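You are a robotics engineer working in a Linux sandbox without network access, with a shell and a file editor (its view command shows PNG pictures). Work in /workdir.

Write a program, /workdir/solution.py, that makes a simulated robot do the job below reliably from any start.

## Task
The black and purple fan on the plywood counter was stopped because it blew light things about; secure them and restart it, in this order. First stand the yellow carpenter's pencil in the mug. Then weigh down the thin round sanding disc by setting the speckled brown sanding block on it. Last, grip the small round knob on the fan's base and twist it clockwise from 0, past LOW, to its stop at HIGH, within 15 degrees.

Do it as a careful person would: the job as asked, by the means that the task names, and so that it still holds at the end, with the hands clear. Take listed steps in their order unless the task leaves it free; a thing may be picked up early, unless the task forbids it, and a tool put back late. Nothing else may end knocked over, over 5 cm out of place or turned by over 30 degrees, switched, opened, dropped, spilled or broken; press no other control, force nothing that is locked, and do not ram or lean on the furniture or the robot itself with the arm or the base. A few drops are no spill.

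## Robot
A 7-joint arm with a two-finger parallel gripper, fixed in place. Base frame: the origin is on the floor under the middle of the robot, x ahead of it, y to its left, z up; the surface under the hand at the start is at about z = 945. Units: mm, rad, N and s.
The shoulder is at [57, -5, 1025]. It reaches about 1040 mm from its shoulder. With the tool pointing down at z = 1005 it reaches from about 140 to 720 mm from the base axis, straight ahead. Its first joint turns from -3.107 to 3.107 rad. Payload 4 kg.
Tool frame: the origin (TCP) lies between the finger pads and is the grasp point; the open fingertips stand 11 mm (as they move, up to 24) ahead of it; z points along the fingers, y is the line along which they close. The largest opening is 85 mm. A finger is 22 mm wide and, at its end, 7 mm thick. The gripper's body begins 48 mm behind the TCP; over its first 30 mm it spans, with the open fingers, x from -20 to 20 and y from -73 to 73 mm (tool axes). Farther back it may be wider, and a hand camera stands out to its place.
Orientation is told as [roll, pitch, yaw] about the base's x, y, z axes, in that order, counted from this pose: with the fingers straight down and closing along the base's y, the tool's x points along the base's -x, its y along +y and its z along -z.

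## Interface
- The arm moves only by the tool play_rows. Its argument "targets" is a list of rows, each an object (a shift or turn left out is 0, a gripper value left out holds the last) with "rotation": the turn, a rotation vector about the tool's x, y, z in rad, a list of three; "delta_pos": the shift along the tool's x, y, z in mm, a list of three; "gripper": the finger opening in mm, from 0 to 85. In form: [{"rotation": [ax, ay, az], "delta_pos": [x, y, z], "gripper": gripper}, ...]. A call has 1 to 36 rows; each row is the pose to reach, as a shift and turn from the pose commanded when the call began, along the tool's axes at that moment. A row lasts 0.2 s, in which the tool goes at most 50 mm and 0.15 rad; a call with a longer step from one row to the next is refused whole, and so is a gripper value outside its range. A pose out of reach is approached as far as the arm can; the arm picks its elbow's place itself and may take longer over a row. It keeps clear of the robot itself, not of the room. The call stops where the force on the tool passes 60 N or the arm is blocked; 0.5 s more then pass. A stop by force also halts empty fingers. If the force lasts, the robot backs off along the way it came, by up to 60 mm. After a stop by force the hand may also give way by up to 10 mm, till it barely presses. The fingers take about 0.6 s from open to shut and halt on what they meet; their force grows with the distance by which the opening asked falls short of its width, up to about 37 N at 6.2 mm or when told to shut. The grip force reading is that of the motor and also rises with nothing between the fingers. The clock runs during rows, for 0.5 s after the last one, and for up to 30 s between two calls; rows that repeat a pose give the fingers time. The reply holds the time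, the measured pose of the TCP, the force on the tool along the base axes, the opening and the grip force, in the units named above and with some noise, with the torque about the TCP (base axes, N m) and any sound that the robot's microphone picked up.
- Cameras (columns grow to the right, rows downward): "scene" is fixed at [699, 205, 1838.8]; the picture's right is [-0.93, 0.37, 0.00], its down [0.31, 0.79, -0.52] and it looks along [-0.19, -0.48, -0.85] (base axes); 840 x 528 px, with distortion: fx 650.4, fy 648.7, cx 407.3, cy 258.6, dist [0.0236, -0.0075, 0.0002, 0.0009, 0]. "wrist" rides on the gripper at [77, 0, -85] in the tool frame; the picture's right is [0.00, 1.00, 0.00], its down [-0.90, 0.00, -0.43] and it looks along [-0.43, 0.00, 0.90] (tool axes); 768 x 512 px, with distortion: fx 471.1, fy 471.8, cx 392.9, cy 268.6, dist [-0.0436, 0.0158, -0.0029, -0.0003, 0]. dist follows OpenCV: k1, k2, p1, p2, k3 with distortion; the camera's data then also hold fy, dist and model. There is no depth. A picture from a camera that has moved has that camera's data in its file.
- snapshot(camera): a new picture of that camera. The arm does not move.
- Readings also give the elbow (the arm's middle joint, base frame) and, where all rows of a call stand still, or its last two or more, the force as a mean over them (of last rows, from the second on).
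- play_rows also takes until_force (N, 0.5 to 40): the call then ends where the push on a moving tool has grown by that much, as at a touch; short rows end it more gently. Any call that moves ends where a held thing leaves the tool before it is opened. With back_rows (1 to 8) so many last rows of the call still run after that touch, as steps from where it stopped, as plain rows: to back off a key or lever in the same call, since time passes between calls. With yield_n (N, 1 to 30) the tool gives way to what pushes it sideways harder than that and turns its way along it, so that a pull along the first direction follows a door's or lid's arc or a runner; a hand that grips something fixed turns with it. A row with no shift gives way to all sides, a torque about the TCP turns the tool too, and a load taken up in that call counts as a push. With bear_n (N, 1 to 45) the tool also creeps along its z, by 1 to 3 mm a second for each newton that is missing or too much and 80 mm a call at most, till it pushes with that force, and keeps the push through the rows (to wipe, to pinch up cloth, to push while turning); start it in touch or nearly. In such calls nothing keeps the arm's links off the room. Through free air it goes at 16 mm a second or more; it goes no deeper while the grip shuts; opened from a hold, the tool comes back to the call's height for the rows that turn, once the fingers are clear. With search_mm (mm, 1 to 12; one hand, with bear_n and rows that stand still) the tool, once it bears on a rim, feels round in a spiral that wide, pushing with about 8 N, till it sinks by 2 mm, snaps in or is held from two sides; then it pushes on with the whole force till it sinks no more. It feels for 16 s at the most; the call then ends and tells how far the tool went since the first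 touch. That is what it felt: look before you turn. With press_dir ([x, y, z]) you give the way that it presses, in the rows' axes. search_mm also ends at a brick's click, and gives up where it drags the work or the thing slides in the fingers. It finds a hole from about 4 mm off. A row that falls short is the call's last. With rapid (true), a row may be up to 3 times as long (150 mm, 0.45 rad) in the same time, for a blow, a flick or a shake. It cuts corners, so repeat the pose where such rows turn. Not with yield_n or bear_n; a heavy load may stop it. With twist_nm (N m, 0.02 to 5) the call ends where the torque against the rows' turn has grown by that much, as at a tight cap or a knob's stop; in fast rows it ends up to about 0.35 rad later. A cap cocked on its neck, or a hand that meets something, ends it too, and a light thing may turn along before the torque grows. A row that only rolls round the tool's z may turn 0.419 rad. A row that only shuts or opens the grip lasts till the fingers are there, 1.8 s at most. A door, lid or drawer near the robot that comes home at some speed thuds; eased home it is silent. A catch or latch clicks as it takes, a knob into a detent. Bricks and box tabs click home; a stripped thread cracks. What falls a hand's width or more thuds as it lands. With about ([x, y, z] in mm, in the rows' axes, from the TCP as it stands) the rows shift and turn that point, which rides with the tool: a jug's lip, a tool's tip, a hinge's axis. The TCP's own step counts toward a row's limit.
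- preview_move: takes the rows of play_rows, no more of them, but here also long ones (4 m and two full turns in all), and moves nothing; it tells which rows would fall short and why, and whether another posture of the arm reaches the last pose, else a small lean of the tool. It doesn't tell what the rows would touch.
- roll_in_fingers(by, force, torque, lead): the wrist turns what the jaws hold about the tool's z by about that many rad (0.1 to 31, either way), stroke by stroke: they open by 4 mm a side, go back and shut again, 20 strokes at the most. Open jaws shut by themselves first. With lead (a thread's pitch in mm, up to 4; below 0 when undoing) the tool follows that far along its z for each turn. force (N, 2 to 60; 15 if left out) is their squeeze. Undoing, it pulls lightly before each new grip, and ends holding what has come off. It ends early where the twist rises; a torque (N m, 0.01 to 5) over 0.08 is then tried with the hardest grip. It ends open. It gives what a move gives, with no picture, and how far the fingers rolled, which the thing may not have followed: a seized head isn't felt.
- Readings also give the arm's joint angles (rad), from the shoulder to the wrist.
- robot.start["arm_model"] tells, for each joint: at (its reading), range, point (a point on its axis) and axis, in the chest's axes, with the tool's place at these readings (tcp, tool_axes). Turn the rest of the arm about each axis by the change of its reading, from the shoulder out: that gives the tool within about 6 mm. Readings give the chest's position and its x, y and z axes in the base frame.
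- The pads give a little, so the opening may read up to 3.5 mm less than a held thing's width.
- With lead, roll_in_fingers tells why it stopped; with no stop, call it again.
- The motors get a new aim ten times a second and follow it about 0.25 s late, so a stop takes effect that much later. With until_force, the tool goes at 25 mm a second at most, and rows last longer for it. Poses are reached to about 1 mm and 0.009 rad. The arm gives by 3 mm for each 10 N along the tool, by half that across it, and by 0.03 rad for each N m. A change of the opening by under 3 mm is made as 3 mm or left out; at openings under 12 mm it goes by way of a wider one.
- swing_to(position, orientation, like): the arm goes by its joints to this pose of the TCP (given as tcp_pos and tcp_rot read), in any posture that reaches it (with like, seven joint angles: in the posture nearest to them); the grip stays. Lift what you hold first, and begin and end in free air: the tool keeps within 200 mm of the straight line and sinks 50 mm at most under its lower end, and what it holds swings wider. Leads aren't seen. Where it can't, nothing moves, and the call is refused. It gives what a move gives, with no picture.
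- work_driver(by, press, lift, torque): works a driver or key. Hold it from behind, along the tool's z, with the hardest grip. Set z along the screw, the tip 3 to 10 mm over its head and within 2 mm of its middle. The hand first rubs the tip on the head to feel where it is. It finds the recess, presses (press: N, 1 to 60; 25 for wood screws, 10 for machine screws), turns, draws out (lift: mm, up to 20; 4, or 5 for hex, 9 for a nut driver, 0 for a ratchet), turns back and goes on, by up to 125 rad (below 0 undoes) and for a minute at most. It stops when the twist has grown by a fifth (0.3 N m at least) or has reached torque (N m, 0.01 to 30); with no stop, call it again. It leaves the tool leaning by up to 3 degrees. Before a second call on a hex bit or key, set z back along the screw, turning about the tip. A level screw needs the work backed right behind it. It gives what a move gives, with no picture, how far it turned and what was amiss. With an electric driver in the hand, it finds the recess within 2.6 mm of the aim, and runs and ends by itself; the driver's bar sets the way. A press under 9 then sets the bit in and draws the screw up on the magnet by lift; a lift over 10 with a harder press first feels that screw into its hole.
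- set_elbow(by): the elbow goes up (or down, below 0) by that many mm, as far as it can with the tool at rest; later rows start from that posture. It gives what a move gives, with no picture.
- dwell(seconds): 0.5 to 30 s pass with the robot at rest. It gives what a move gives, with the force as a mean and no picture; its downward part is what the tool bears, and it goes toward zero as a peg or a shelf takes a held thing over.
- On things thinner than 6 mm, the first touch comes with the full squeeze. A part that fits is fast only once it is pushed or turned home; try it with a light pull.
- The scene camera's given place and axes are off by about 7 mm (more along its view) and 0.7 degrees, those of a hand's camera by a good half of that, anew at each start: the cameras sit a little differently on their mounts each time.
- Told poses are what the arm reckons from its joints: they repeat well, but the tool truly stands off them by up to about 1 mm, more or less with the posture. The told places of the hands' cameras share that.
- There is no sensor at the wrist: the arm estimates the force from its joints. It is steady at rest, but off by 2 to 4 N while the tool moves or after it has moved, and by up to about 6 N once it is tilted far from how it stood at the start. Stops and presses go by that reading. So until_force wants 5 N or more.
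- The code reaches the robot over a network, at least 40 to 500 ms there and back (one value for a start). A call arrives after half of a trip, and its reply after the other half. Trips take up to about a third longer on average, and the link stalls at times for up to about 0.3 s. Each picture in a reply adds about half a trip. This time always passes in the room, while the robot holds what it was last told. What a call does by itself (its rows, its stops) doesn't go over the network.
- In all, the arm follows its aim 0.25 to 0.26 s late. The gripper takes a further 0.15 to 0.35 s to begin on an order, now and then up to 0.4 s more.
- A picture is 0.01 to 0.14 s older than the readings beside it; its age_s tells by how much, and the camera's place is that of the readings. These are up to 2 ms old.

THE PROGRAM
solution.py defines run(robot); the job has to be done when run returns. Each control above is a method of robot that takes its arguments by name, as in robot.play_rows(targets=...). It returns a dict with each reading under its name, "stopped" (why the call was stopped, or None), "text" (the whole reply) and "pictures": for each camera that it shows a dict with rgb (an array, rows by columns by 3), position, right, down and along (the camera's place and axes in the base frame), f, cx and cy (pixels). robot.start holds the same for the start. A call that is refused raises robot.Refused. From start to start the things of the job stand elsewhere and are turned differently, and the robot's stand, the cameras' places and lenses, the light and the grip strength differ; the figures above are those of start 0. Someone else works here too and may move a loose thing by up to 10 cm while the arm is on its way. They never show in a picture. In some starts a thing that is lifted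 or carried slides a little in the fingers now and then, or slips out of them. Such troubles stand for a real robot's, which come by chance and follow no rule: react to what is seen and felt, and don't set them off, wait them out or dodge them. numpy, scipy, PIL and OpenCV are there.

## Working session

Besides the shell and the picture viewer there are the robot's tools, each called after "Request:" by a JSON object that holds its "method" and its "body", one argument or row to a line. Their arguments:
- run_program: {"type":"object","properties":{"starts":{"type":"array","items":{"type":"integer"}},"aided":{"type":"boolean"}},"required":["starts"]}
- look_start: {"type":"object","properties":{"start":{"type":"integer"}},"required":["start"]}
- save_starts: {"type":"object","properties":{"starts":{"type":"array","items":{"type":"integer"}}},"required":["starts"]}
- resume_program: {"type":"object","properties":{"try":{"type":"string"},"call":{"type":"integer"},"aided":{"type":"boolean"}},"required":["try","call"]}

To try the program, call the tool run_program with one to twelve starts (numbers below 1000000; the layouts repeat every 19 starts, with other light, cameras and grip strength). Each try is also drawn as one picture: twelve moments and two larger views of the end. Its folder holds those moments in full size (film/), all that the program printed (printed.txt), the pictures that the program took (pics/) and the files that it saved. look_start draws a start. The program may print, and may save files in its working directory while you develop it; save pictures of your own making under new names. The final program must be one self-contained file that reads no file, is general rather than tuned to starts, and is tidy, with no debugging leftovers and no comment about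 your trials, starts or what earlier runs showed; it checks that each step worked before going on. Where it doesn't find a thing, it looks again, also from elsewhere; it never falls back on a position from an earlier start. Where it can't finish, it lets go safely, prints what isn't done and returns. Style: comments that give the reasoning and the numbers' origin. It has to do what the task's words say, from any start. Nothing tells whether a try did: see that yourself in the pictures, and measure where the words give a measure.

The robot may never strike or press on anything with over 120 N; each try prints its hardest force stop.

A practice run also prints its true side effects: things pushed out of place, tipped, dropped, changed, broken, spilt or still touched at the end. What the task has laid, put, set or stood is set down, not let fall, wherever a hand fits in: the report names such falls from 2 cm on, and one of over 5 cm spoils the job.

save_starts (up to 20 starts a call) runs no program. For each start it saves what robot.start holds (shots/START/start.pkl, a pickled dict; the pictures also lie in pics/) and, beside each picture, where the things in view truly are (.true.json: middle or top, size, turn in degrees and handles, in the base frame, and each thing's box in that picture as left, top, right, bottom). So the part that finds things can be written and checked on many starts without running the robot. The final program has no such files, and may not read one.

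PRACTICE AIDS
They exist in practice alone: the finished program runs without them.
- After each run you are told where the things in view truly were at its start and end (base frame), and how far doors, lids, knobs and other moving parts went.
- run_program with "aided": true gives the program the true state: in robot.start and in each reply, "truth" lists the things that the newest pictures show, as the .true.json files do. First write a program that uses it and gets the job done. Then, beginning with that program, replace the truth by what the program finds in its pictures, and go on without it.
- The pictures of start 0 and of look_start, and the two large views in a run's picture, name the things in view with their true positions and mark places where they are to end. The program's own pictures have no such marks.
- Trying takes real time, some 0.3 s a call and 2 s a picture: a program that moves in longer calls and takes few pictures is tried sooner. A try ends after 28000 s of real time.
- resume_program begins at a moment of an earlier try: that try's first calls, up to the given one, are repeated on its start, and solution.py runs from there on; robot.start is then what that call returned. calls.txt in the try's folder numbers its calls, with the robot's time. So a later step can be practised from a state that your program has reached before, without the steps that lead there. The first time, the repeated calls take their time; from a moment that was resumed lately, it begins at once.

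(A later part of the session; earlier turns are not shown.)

View /workdir/dev/ends.png

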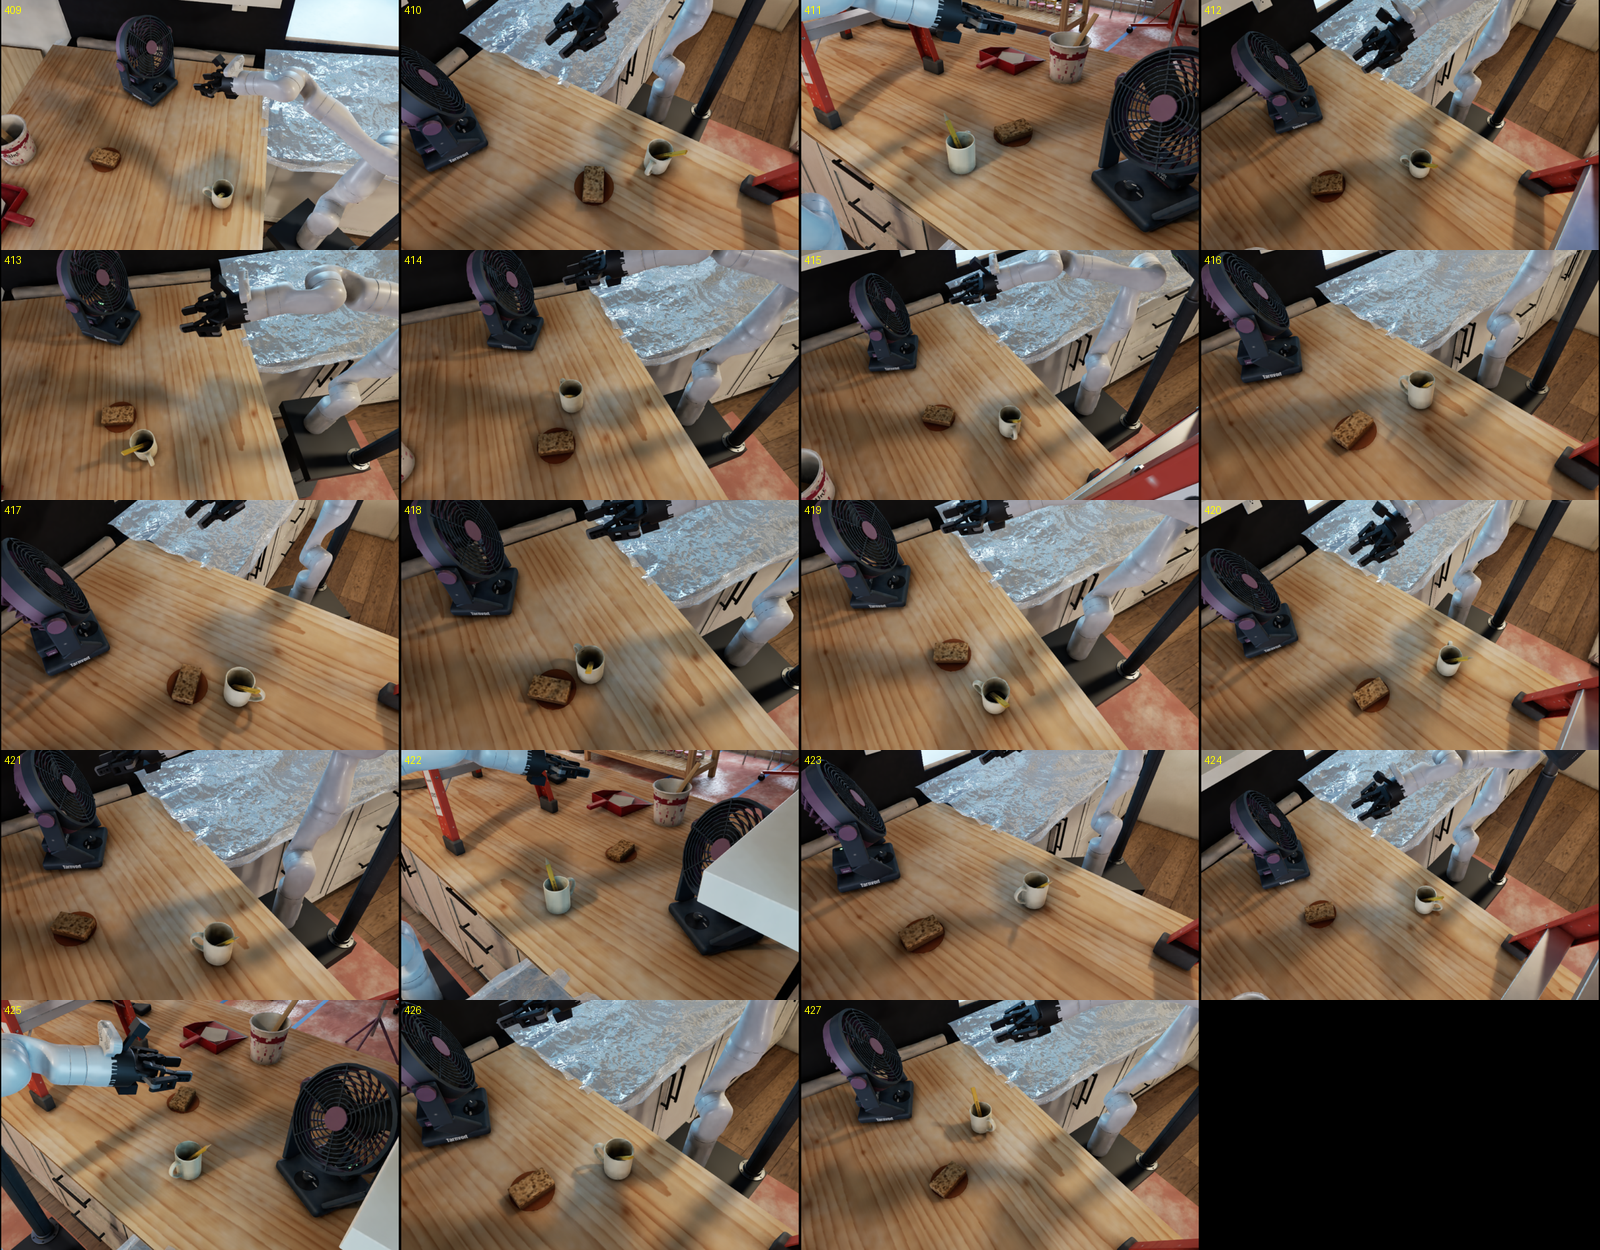

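View /workdir/runs/039_start425/film.png

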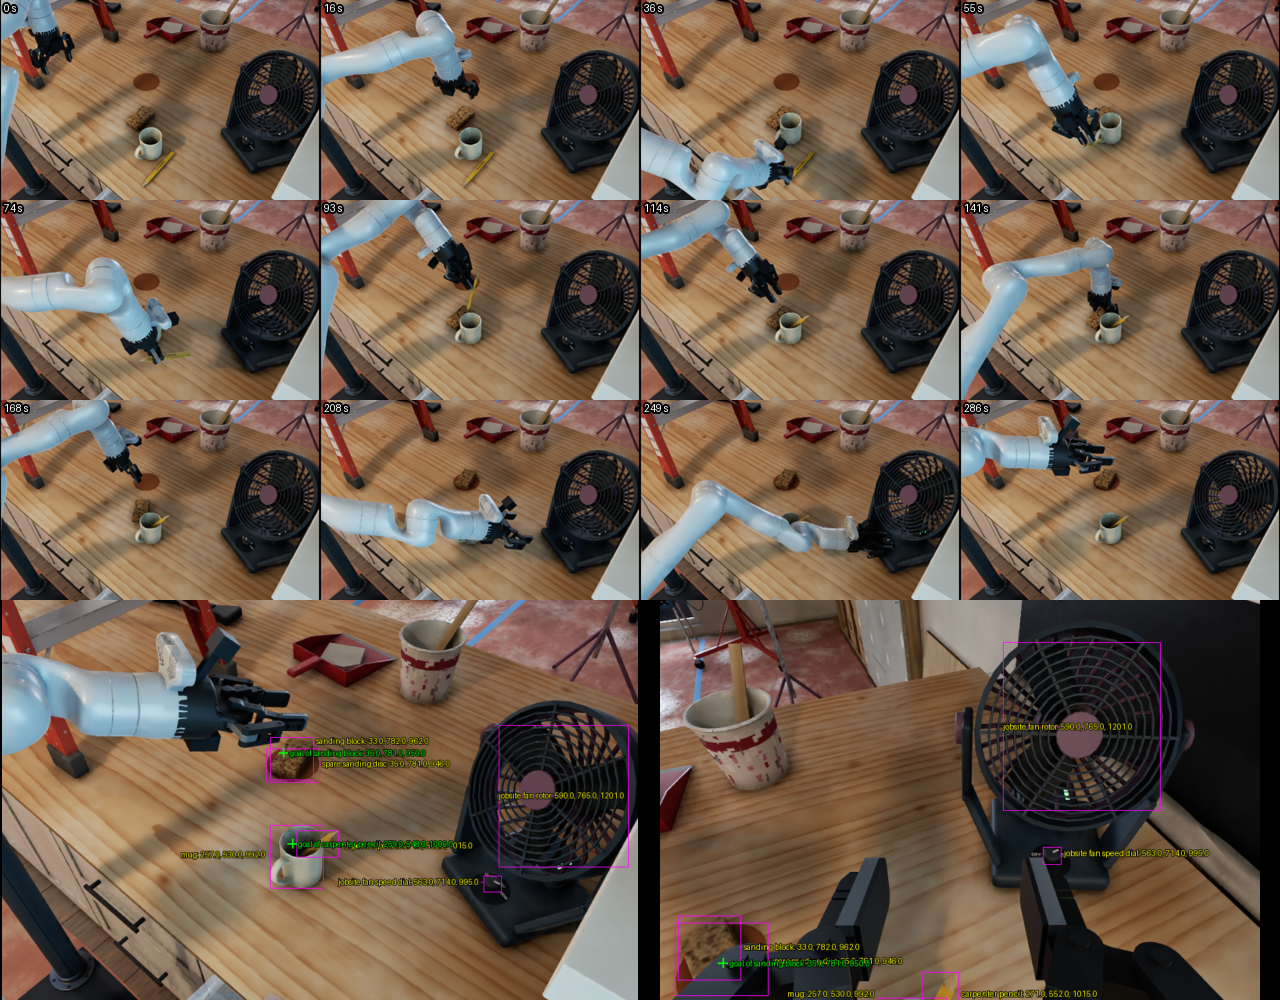

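View /workdir/runs/039_start421/film.png

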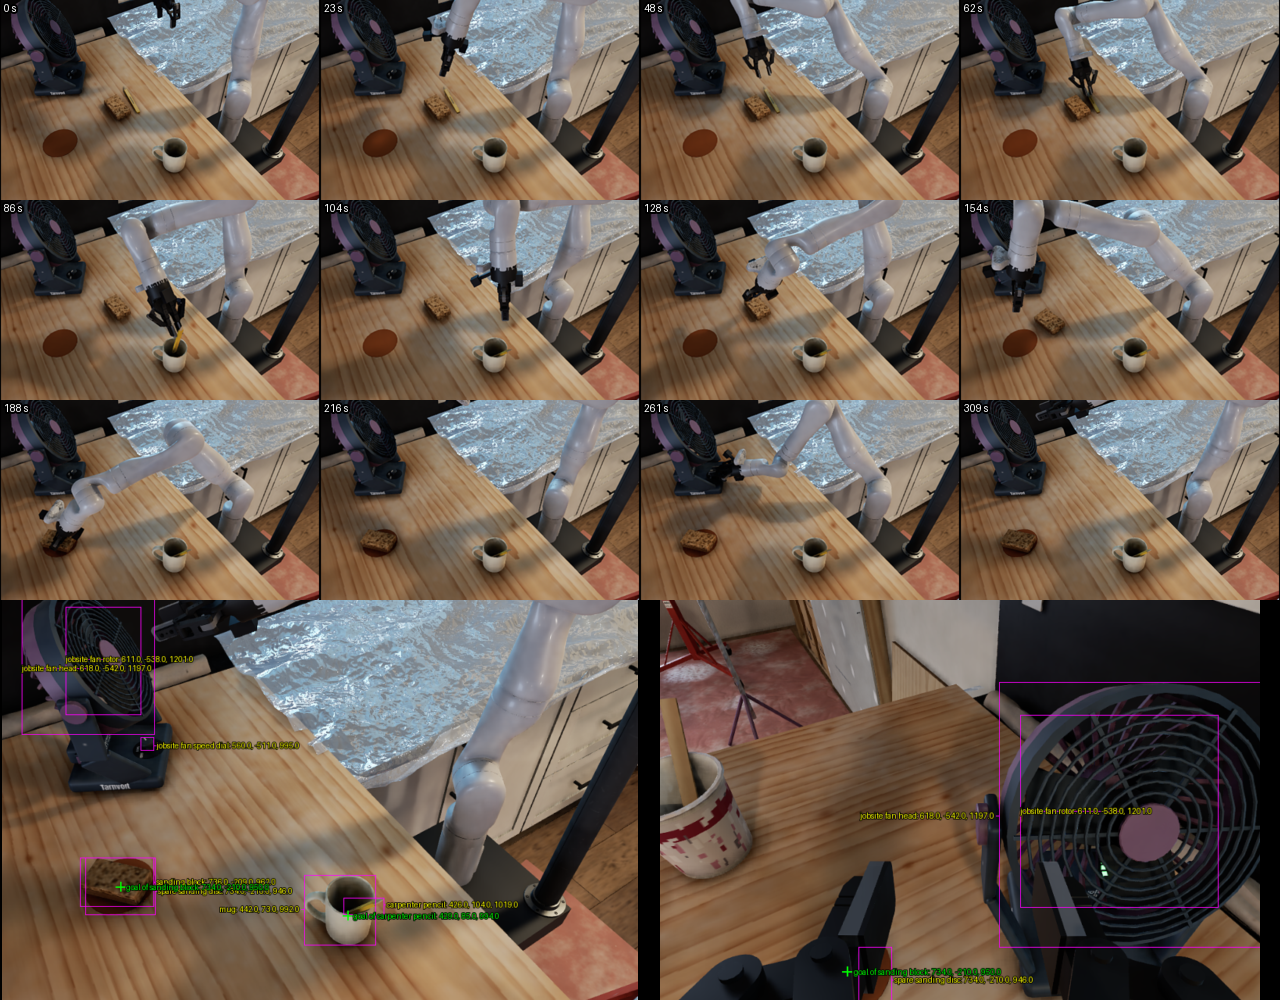

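```bash
cd /workdir && cmp solution.py dev/final_d.py && echo same && sed -n 1,360p src/b_vision.py; grep -n "print(" solution.py; grep -n "^import\|^from" solution.py
```

```text
same
# ---------------------------------------------------------------- pictures

CAMERA_PLACE = np.array([77.0, 0.0, -85.0])     # the wrist camera in the tool frame, as given
CAMERA_PITCH = np.arctan2(0.43, 0.90)           # its view leans toward the fingers
SPHERE = np.array([v / np.linalg.norm(v) for v in itertools.product((-1, 0, 1), repeat=3) if any(v)])


def ramp(x, zero, one):
    return np.clip((x - zero) / (one - zero), 0, 1)


def blur(image, sigma):
    return cv2.GaussianBlur(image.astype(np.float32), (0, 0), sigma)


class Picture:
    """A camera picture, as layers that tell how much each pixel looks like each thing."""

    def __init__(self, data, shift=0.0, hidden=()):
        """shift corrects the camera's place; hidden lists balls that block its view."""
        self.place = np.array(data["position"]) + shift
        self.axes = np.array([data["right"], data["down"], data["along"]])
        self.focal = np.array([data["f"], data.get("fy", data["f"])])
        self.centre = np.array([data["cx"], data["cy"]])
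        self.lens = data.get("dist", np.zeros(5))

        blocked = np.zeros(data["rgb"].shape[:2], np.uint8)
        for *middle, radius in hidden:
            rim = self.pixels(middle + (radius + 3) * SPHERE)
            if np.isfinite(rim).all():
                cv2.fillConvexPoly(blocked, cv2.convexHull(rim.astype(np.int32)), 1)

        # Logarithms, less those of the plywood, don't depend on exposure or colour cast.
        # Grain and shadows change "light" and "warm", but leave "green" alone.
        r, g, b = np.log(blur(data["rgb"], 1) + 6).transpose(2, 0, 1)
        tone = np.array([g, r - b, 2 * g - r - b])
        # Most of what is warm in hue, and neither dark nor reddish, is plywood.
        wood = (r - b > 0.25) & (g > 3.6) & (tone[2] > -0.05) & (blocked == 0)
        tone -= np.median(tone[:, wood] if wood.any() else tone.reshape(3, -1), axis=1)[:, None, None]
        tone[:, blocked > 0] = np.nan
        light, warm, green = tone
        # Each ramp runs from the shade of the surroundings to that of the thing.
        self.layers = {
            "light": light,
            "green": green,
            "wood": ramp(np.abs(warm), 0.4, 0.25) * ramp(np.abs(green), 0.14, 0.07) * ramp(light, -1.3, -0.8),
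            "pencil": ramp(green, 0.1, 0.65) * ramp(warm, -0.2, 0.1),
            "block": (ramp(self.speckle(data["rgb"]), 0.012, 0.028) * ramp(warm, -0.2, 0.0)
                      * ramp(green, -0.03, 0.13) * ramp(green, 0.4, 0.25)),
            "disc": ramp(warm, 0.2, 0.7) * ramp(green, -0.6, -0.35) * ramp(green, 0.35, 0.2),
            "mug": ramp(green - warm, -0.1, 0.7) * ramp(light, -1.4, -0.7),
            "fan": ramp(light, 0.2, -0.5) * ramp(warm, -0.1, -0.6),
            "purple": ramp(green, -0.1, -0.35) * ramp(warm, 0.1, -0.15),
        }

    def speckle(self, rgb):
        """Contrast along its weakest direction: high on specks, low on grain and plain edges.

        The blurs scale with the distance, so that they suit specks of a millimetre or two.
        """
        per_mm = self.focal[0] * max(-self.axes[2, 2], 0.5) / max(self.place[2] - COUNTER - BLOCK[2], 100)
        dy, dx = np.gradient(blur(np.log(rgb[..., 1] + 6.0), max(0.6, per_mm)) * max(1, per_mm))
        xx, xy, yy = (blur(part, max(1.5, 2.5 * per_mm)) for part in (dx * dx, dx * dy, dy * dy))
        return blur(np.sqrt(np.maximum((xx + yy) / 2 - np.hypot((xx - yy) / 2, xy), 0)), 3 * per_mm)

    def pixels(self, points):
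        """Where points appear; NaN for those behind the camera or far outside its view."""
        own = (points - self.place) @ self.axes.T
        x, y = np.moveaxis(own[..., :2] / np.maximum(own[..., 2:], 1e-3), -1, 0)
        r2 = np.where(x * x + y * y < 2.5, x * x + y * y, np.nan)
        k1, k2, p1, p2, k3 = self.lens
        gain = 1 + r2 * (k1 + r2 * (k2 + r2 * k3)) + 2 * (p1 * y + p2 * x)
        return np.stack([x * gain + p2 * r2, y * gain + p1 * r2], -1) * self.focal + self.centre

    def read(self, layer, points):
        """A layer's values at a table of points; NaN where the camera doesn't see them."""
        where = np.nan_to_num(self.pixels(points), nan=-9).astype(np.float32)
        # remap takes fewer than 32767 rows at a time.
        return np.vstack([cv2.remap(self.layers[layer], where[row:row + 30000], None, cv2.INTER_LINEAR,
                                    borderValue=np.nan) for row in range(0, len(where), 30000)])

    def step(self, layer, points, normals, reach):
        """How much a layer falls from reach mm inside an outline to as far outside."""
        return self.read(layer, points - reach * normals) - self.read(layer, points + reach * normals)


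# ---------------------------------------------------------------- fitting shapes to pictures

def mean_seen(values, share=0.5):
    """Mean of each row over what is seen, which shrinks where that is less than the share."""
    return np.nansum(values, -1) / np.maximum(np.isfinite(values).sum(-1), share * values.shape[-1])


def ring(radius, count=40):
    """Points round a circle, and their outward normals."""
    normals = heading(np.arange(count) * 2 * np.pi / count)
    return radius * normals, normals


def frame(length, width, corner, spacing, middle=0.0):
    """Points along the sides of a rectangle, short of its corners, and their outward normals."""
    points, normals = [], []
    for side, (out, along) in enumerate(2 * [(length / 2, width / 2), (width / 2, length / 2)]):
        normal, tangent = heading([side * np.pi / 2, (side + 1) * np.pi / 2])
        for offset in np.linspace(corner - along, along - corner, max(3, int(2 * along / spacing))):
            points.append(out * normal + offset * tangent)
            normals.append(normal)
    return np.array(points) + [middle, 0, 0], np.array(normals)


def grid(*ranges):
    return np.stack(np.meshgrid(*ranges, indexing="ij"), -1).reshape(-1, len(ranges)).astype(float)


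def climb(fit, guesses, step, reaches):
    """Improve the best guess on ever finer grids round it; step scales a grid to its reach."""
    guess = guesses[fit(guesses, reaches[0]).argmax()]
    offsets = grid(*[(-2, -1, 0, 1, 2) if size else (0,) for size in step]) * step
    for reach in reaches:
        guesses = guess + offsets * reach
        scores = fit(guesses, reach)
        guess = guesses[scores >= scores.max() - 0.01 * abs(scores.max())].mean(axis=0)
    return guess


def spread(points, guesses, origin=COUNTER):
    """Points in a thing's own axes, for each guess (x, y, yaw) of where it is."""
    x, y, yaw = guesses.T[..., None]
    u, v, w = np.moveaxis(points, -1, 0)
    return np.stack(np.broadcast_arrays(x + u * np.cos(yaw) - v * np.sin(yaw),
                                        y + u * np.sin(yaw) + v * np.cos(yaw), w + origin), -1)


def fill(picture, layer, points, guesses):
    return mean_seen(picture.read(layer, spread(points, guesses)))


def speckled_top(picture, guesses, reach):
    """Specks all over the top, and not only along its edges."""
    top = np.vstack([frame(*BLOCK[:2] * size, 0, 12)[0] for size in (0.3, 0.7)]) + BLOCK[2] * UP
    return fill(picture, "block", top, guesses)


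def light_rim(picture, guesses, reach):
    """A rim that is lighter than the inside, on something that stands on plywood."""
    rim, outward = ring(MUG_BORE + 1.5)
    rim, inside = (picture.read("light", spread(rim + MUG_HEIGHT * UP - inward * outward, guesses))
                   for inward in (0, 2 + 2 * reach))
    standing = ramp(fill(picture, "wood", (MUG_RADIUS + 20) * outward[::2], guesses), 0.1, 0.4)
    return np.maximum(mean_seen(np.tanh(2 * (rim - inside))), 0) * standing


def purple_hub(picture, guesses, reach):
    """The base is nearly square; the hub, lighter than the grille all round, tells its front."""
    outward = ring(1, 12)[0] @ turn([0, FAN_TILT - np.pi / 2, 0]).T
    hub, grille = (spread(FAN_HUB + (FAN_HUB_RADIUS + by * reach) * outward, guesses) for by in (-1.5, 1.5))
    lighter = ramp(picture.read("light", hub) - picture.read("light", grille), 0.0, 0.5)
    return mean_seen(picture.read("purple", hub) * lighter, 1) ** 2


# For each thing: the outline of its foot, and its height; the turn after which it looks the
# same; the radius of a ring in its own colour; how coarse a search may be, in mm; its least
# score when it is in full view; and a mark that tells it from other things of its colour.
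Look = namedtuple("Look", "outline height period core reach least mark", defaults=(None,))
LOOKS = {"pencil": Look(frame(*PENCIL[:2], 2, 5), PENCIL[2], np.pi, 4, 5.0, 0.15),
         "block": Look(frame(*BLOCK[:2], 4, 4), BLOCK[2], np.pi, 20, 7.0, 0.12, speckled_top),
         "disc": Look(ring(DISC_RADIUS), DISC_THICKNESS, 0, 48, 7.0, 0.3),
         "mug": Look(ring(MUG_RADIUS), MUG_HEIGHT, 0, 36, 4.0, 0.09, light_rim),
         "fan": Look(frame(*FAN_BASE[:2], 18, 8, FAN_MIDDLE), FAN_BASE[2], 2 * np.pi, 25, 10.0, 0.1, purple_hub)}


def outline_steps(name, picture, guesses, reach):
    """How much the thing's layer falls across its outline, at each point and for each guess."""
    look = LOOKS[name]
    points, normals = spread(look.outline[0], guesses), spread(look.outline[1], guesses * [0, 0, 1], 0)
    # The outline runs along the foot of a side that faces the camera, else along its top.
    points[..., 2] += look.height * (((picture.place - points) * normals).sum(-1) < 0)
    return picture.step(name, points, normals, reach)


def score(name, picture, guesses, reach, marked=True):
    """How well the thing fits at each guess, from 0 to about 1. What isn't seen counts as 0."""
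    scores, mark = mean_seen(outline_steps(name, picture, guesses, reach), 1), LOOKS[name].mark
    return scores * mark(picture, guesses, reach) if mark and marked else scores


def best_fit(name, picture, middle, radius, yaw=None):
    """The best guess for the named thing within the radius of the middle, and its score.

    A thing whose yaw is about known needs no mark to be told from others, nor
    plywood all round it, which a close or flat view may leave out.
    """
    look = LOOKS[name]
    fit = functools.partial(score, name, picture, marked=yaw is None)
    steps = np.arange(-radius, radius + 1, 1.3 * look.reach)
    places = grid(steps, steps, [0])
    places = places[np.linalg.norm(places, axis=1) <= radius] + [*middle[:2], 0]
    # Only places that show the thing's colour are worth the whole search.
    promise = fill(picture, name, ring(look.core, 8)[0] + look.height * UP, places)
    if yaw is None:
        promise *= ramp(fill(picture, "wood", ring(120, 12)[0], places), 0.0, 0.3)
    yaws = np.arange(0, look.period or 0.1, deg(7.5)) if yaw is None else yaw + deg(np.arange(-15, 16, 5))
    count = np.clip((promise > 0.1).sum(), 50, 48000 // len(yaws))     # the cap keeps the search short
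    guesses = [places[np.argsort(-promise)[:count]] + [0, 0, angle] for angle in yaws]
    scores = np.concatenate([fit(part, look.reach) for part in guesses])
    guesses, peaks = np.vstack(guesses), []
    # The coarse grid may rank them wrongly, so the four best peaks are refined, down to 1.5 pixels.
    for _ in range(4):
        guess = guesses[scores.argmax()]
        scores[np.linalg.norm(guesses - guess, axis=1) < 2.5 * look.reach] = -1
        pixel = np.linalg.norm(picture.place - [*guess[:2], COUNTER]) / picture.focal[0]
        reaches = np.geomspace(look.reach, max(1.5 * pixel, look.reach / 4), 5)
        peaks.append(climb(fit, guess[None], [0.5, 0.5, 0.01 * bool(look.period)], reaches))
    scores = fit(np.array(peaks), 0.6 * look.reach)
    return peaks[scores.argmax()], scores.max()


def find(name, picture, middle, radius, share=0.9, yaw=None, margin=1.0):
    """Where the named thing is; None unless that share of its outline shows, at margin times its least score."""
    guess, fit = best_fit(name, picture, middle, radius, yaw)
    shown = np.isfinite(outline_steps(name, picture, guess[None], 1)).mean()
    if shown < share or fit < margin * LOOKS[name].least * shown:
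        return None
    x, y, yaw = guess
    if name == "mug":
        # The handle is a pale bar with plywood beside it. One that hides behind the mug scores half.
        guesses, bar = grid([x], [y], deg(np.arange(0, 360, 5))), grid((50, 56, 62, 68), [0], [MUG_HANDLE_TOP])
        on, left, right = (fill(picture, "mug", bar + [0, side, 0], guesses) for side in (0, 15, -15))
        yaw = guesses[(on - (left + right) / 4).argmax(), 2]
    return Spot(np.array([x, y, COUNTER]), yaw)


def find_pointer(picture, fan):
    """The knob's axis and the heading of the white bar on its top; None if that doesn't show."""
    points, normals = frame(*POINTER, 1.0, 1.2, POINTER_MIDDLE)
    ends = np.abs(normals[:, 0]) > 0.5

    def fit(guesses, reach):
        outline = spread(points + KNOB_TOP * UP, guesses), spread(normals, guesses * [0, 0, 1], 0)
        step = np.tanh(picture.step("light", *outline, reach))
        return 0.7 * mean_seen(step[:, ~ends], 1) + 0.3 * mean_seen(step[:, ends], 1)

    # The base places the knob to within 12 mm, and the pointer's travel is 60 degrees either way.
    near = np.arange(-12, 12.1, 1.0)
    offsets = grid(near, near, deg(np.arange(-78, 79, 6)))
    guesses = offsets + [*fan.at[:2], fan.yaw]
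    # The words beside the knob have much the same outline, but are less light and lie farther off.
    light = fill(picture, "light", grid(POINTER_MIDDLE + np.arange(-4, 5), [0], [KNOB_TOP]), guesses)
    merit = fit(guesses, 1.6) + 0.2 * light - 0.001 * (offsets[:, :2] ** 2).sum(axis=1)
    guess = climb(fit, guesses[[merit.argmax()]], [0.4, 0.4, 0.04], (1.6, 1.2, 0.9))
    # A white bar on black fits at 0.7 even when it is blurred, a lone edge at about a third.
    return Spot(np.array([*guess[:2], COUNTER]), guess[2]) if fit(guess[None], 2.2)[0] > 0.5 else None


def find_standing_pencil(picture, mug):
    """The heading of a pencil that leans from inside the mug over its rim; None if there is none."""
    guesses, scores = grid([mug.at[0]], [mug.at[1]], deg(np.arange(0, 360, 4))), 0
    # From the bottom's far edge to the rim it slopes at 51 degrees; from nearer by, more steeply.
    # It has to show both under and over the rim, which a pencil lying behind the mug can't do.
    for slope in deg([50, 58, 66, 74]):
        inside, above = (fill(picture, "pencil", np.outer(np.arange(first, last, 4), pad_direction(slope))
                              + [MUG_BORE - 3, 0, MUG_HEIGHT], guesses) for first, last in ((-40, -10), (0, 30)))
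        scores = np.maximum(scores, np.sqrt(inside * above))
    return bearing((scores > 0.8 * scores.max()) @ heading(guesses[:, 2])) if scores.max() > 0.55 else None


def find_held_pencil(picture, tool, hold, width):
    """How the pencil now lies between the fingers; None if it doesn't show.

    It can only slide and turn in the plane of the pads. In each row of the
    picture its apparent width tells how far it is from the camera.
    """
    camera = (picture.place - tool.p) @ tool.R
    rays = pad_direction(deg(np.arange(122, 84, -0.25)))        # from the fingertips to the picture's top
    across = np.linspace(-14, 14, 281)                          # at 100 mm from the camera
    rows = picture.place + (100 * rays[:, None] + np.outer(across - 0.7 * camera[1], [0, 1, 0])) @ tool.R.T
    green, middle = picture.read("green", rows), np.abs(across) < 3
    slope = np.gradient(np.nan_to_num(green), axis=1)
    apparent = (across[np.where(across > 2, slope, 0).argmin(axis=1)]
                - across[np.where(across < -2, slope, 0).argmax(axis=1)])
    start = camera * [1, 0, 1] - hold.pinch
    points = start + rays * (100 * width / np.maximum(apparent, 1))[:, None]
    yellow = np.flatnonzero(np.median(picture.read("pencil", rows)[:, middle], axis=1) > 0.3)
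    if len(yellow) < 20:
        return None
    angle = np.median(np.arctan2(points[:, 2], points[:, 0])[yellow[len(yellow) // 3:]])
    on_line = yellow[np.abs(np.cross(points[yellow], pad_direction(angle))[:, 1]) < 12]
    if len(on_line) < 15:
        return None
    length = np.median(points[on_line[-5:]] @ pad_direction(angle)) + 2
    cut_off = np.isnan(green[on_line[-1]:][:6, middle]).any()
    return Hold(hold.pinch, angle, max(length, hold.length) if cut_off else length)


def camera_error(picture, tool, opening):
    """How far the wrist camera is off its told place, in the tool frame.

    The light side of each finger's pad shows at a known place in the tool frame:
    half the finger's width out, with its middle 4.85 mm behind the pad's face.
    """
    tip = fingertip(opening)
    points, normals = frame(*PAD_SIDE, 1.0, 2.0)
    points, normals = points[:, ::-1] + [11, opening / 2 + 4.85, tip - PAD_SIDE[0] / 2], normals[:, ::-1]
    # Toward the tip the strip stands against the background, which may be of any shade.
    backed_by_finger = (points[:, 2] < tip - 12) | (normals[:, 1] < -0.5)
    points, normals = (np.vstack([part[backed_by_finger], part[backed_by_finger] * [1, -1, 1]])
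                       for part in (points, normals))
    ends = np.abs(normals[:, 2]) > 0.5

    def fit(errors, reach):
        outline = tool.p + (points - errors[:, None]) @ tool.R.T
        # tanh lets a faint edge count nearly as much as a stark one. The mount is
        # off by about 4 mm each way, so a much larger error has to fit the better.
        step = np.tanh(2 * picture.step("light", outline, normals @ tool.R.T, reach))
        return mean_seen(step[:, ~ends], 0.8) + 0.3 * mean_seen(step[:, ends], 1) - 0.001 * (errors ** 2).sum(1)

    return climb(fit, grid(*3 * [np.arange(-18, 19, 1.6)]), np.full(3, 0.8), (1.2, 0.9, 0.7, 0.5))


class Eyes:
    """Takes the pictures, and learns where the wrist camera really sits."""

    def __init__(self, robot, arm):
        self.robot, self.arm = robot, arm
        camera, tool = self.camera_pose(robot.start["pictures"]["wrist"]), arm.pose
        self.mount = Pose((camera.p - tool.p) @ tool.R, tool.R.T @ camera.R)
        self.errors = []

    @staticmethod
    def camera_pose(data):
        return Pose(np.array(data["position"]), np.array([data["right"], data["down"], data["along"]]).T)

    def snap(self, camera):
        return self.robot.snapshot(camera=camera)["pictures"][camera]

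    def wrist(self, hide=True):
        """A new picture from the hand, by default with the hand and its load blanked; and the tool's pose."""
        data = self.snap("wrist")
        camera = self.camera_pose(data)
        R = camera.R @ self.mount.R.T
        tool = Pose(camera.p - R @ self.mount.p, R)
        if len(self.errors) < 5 and not self.arm.holds:     # the median of five outvotes a bad fit
            self.errors.append(camera_error(Picture(data), tool, self.arm.opening))
        balls = self.arm.balls() if hide else np.zeros((0, 4))
        hidden = np.c_[tool.p + balls[:, :3] @ R.T, balls[:, 3]]
        return Picture(data, R @ np.median(self.errors, axis=0), hidden), tool


867:                print(f"The {self.carried} has slipped from the fingers; looking for it again.")
889:            print(f"The {self.carried} has slipped from the fingers.")
1324:        print(f"Stopped: {reason}. Not done: {'; '.join(step[0] for step in steps)}.")
7:import functools
8:import heapq
9:import itertools
10:from collections import namedtuple
12:import cv2
13:import numpy as np
14:from scipy.spatial import ConvexHull
15:from scipy.spatial.transform import Rotation
```

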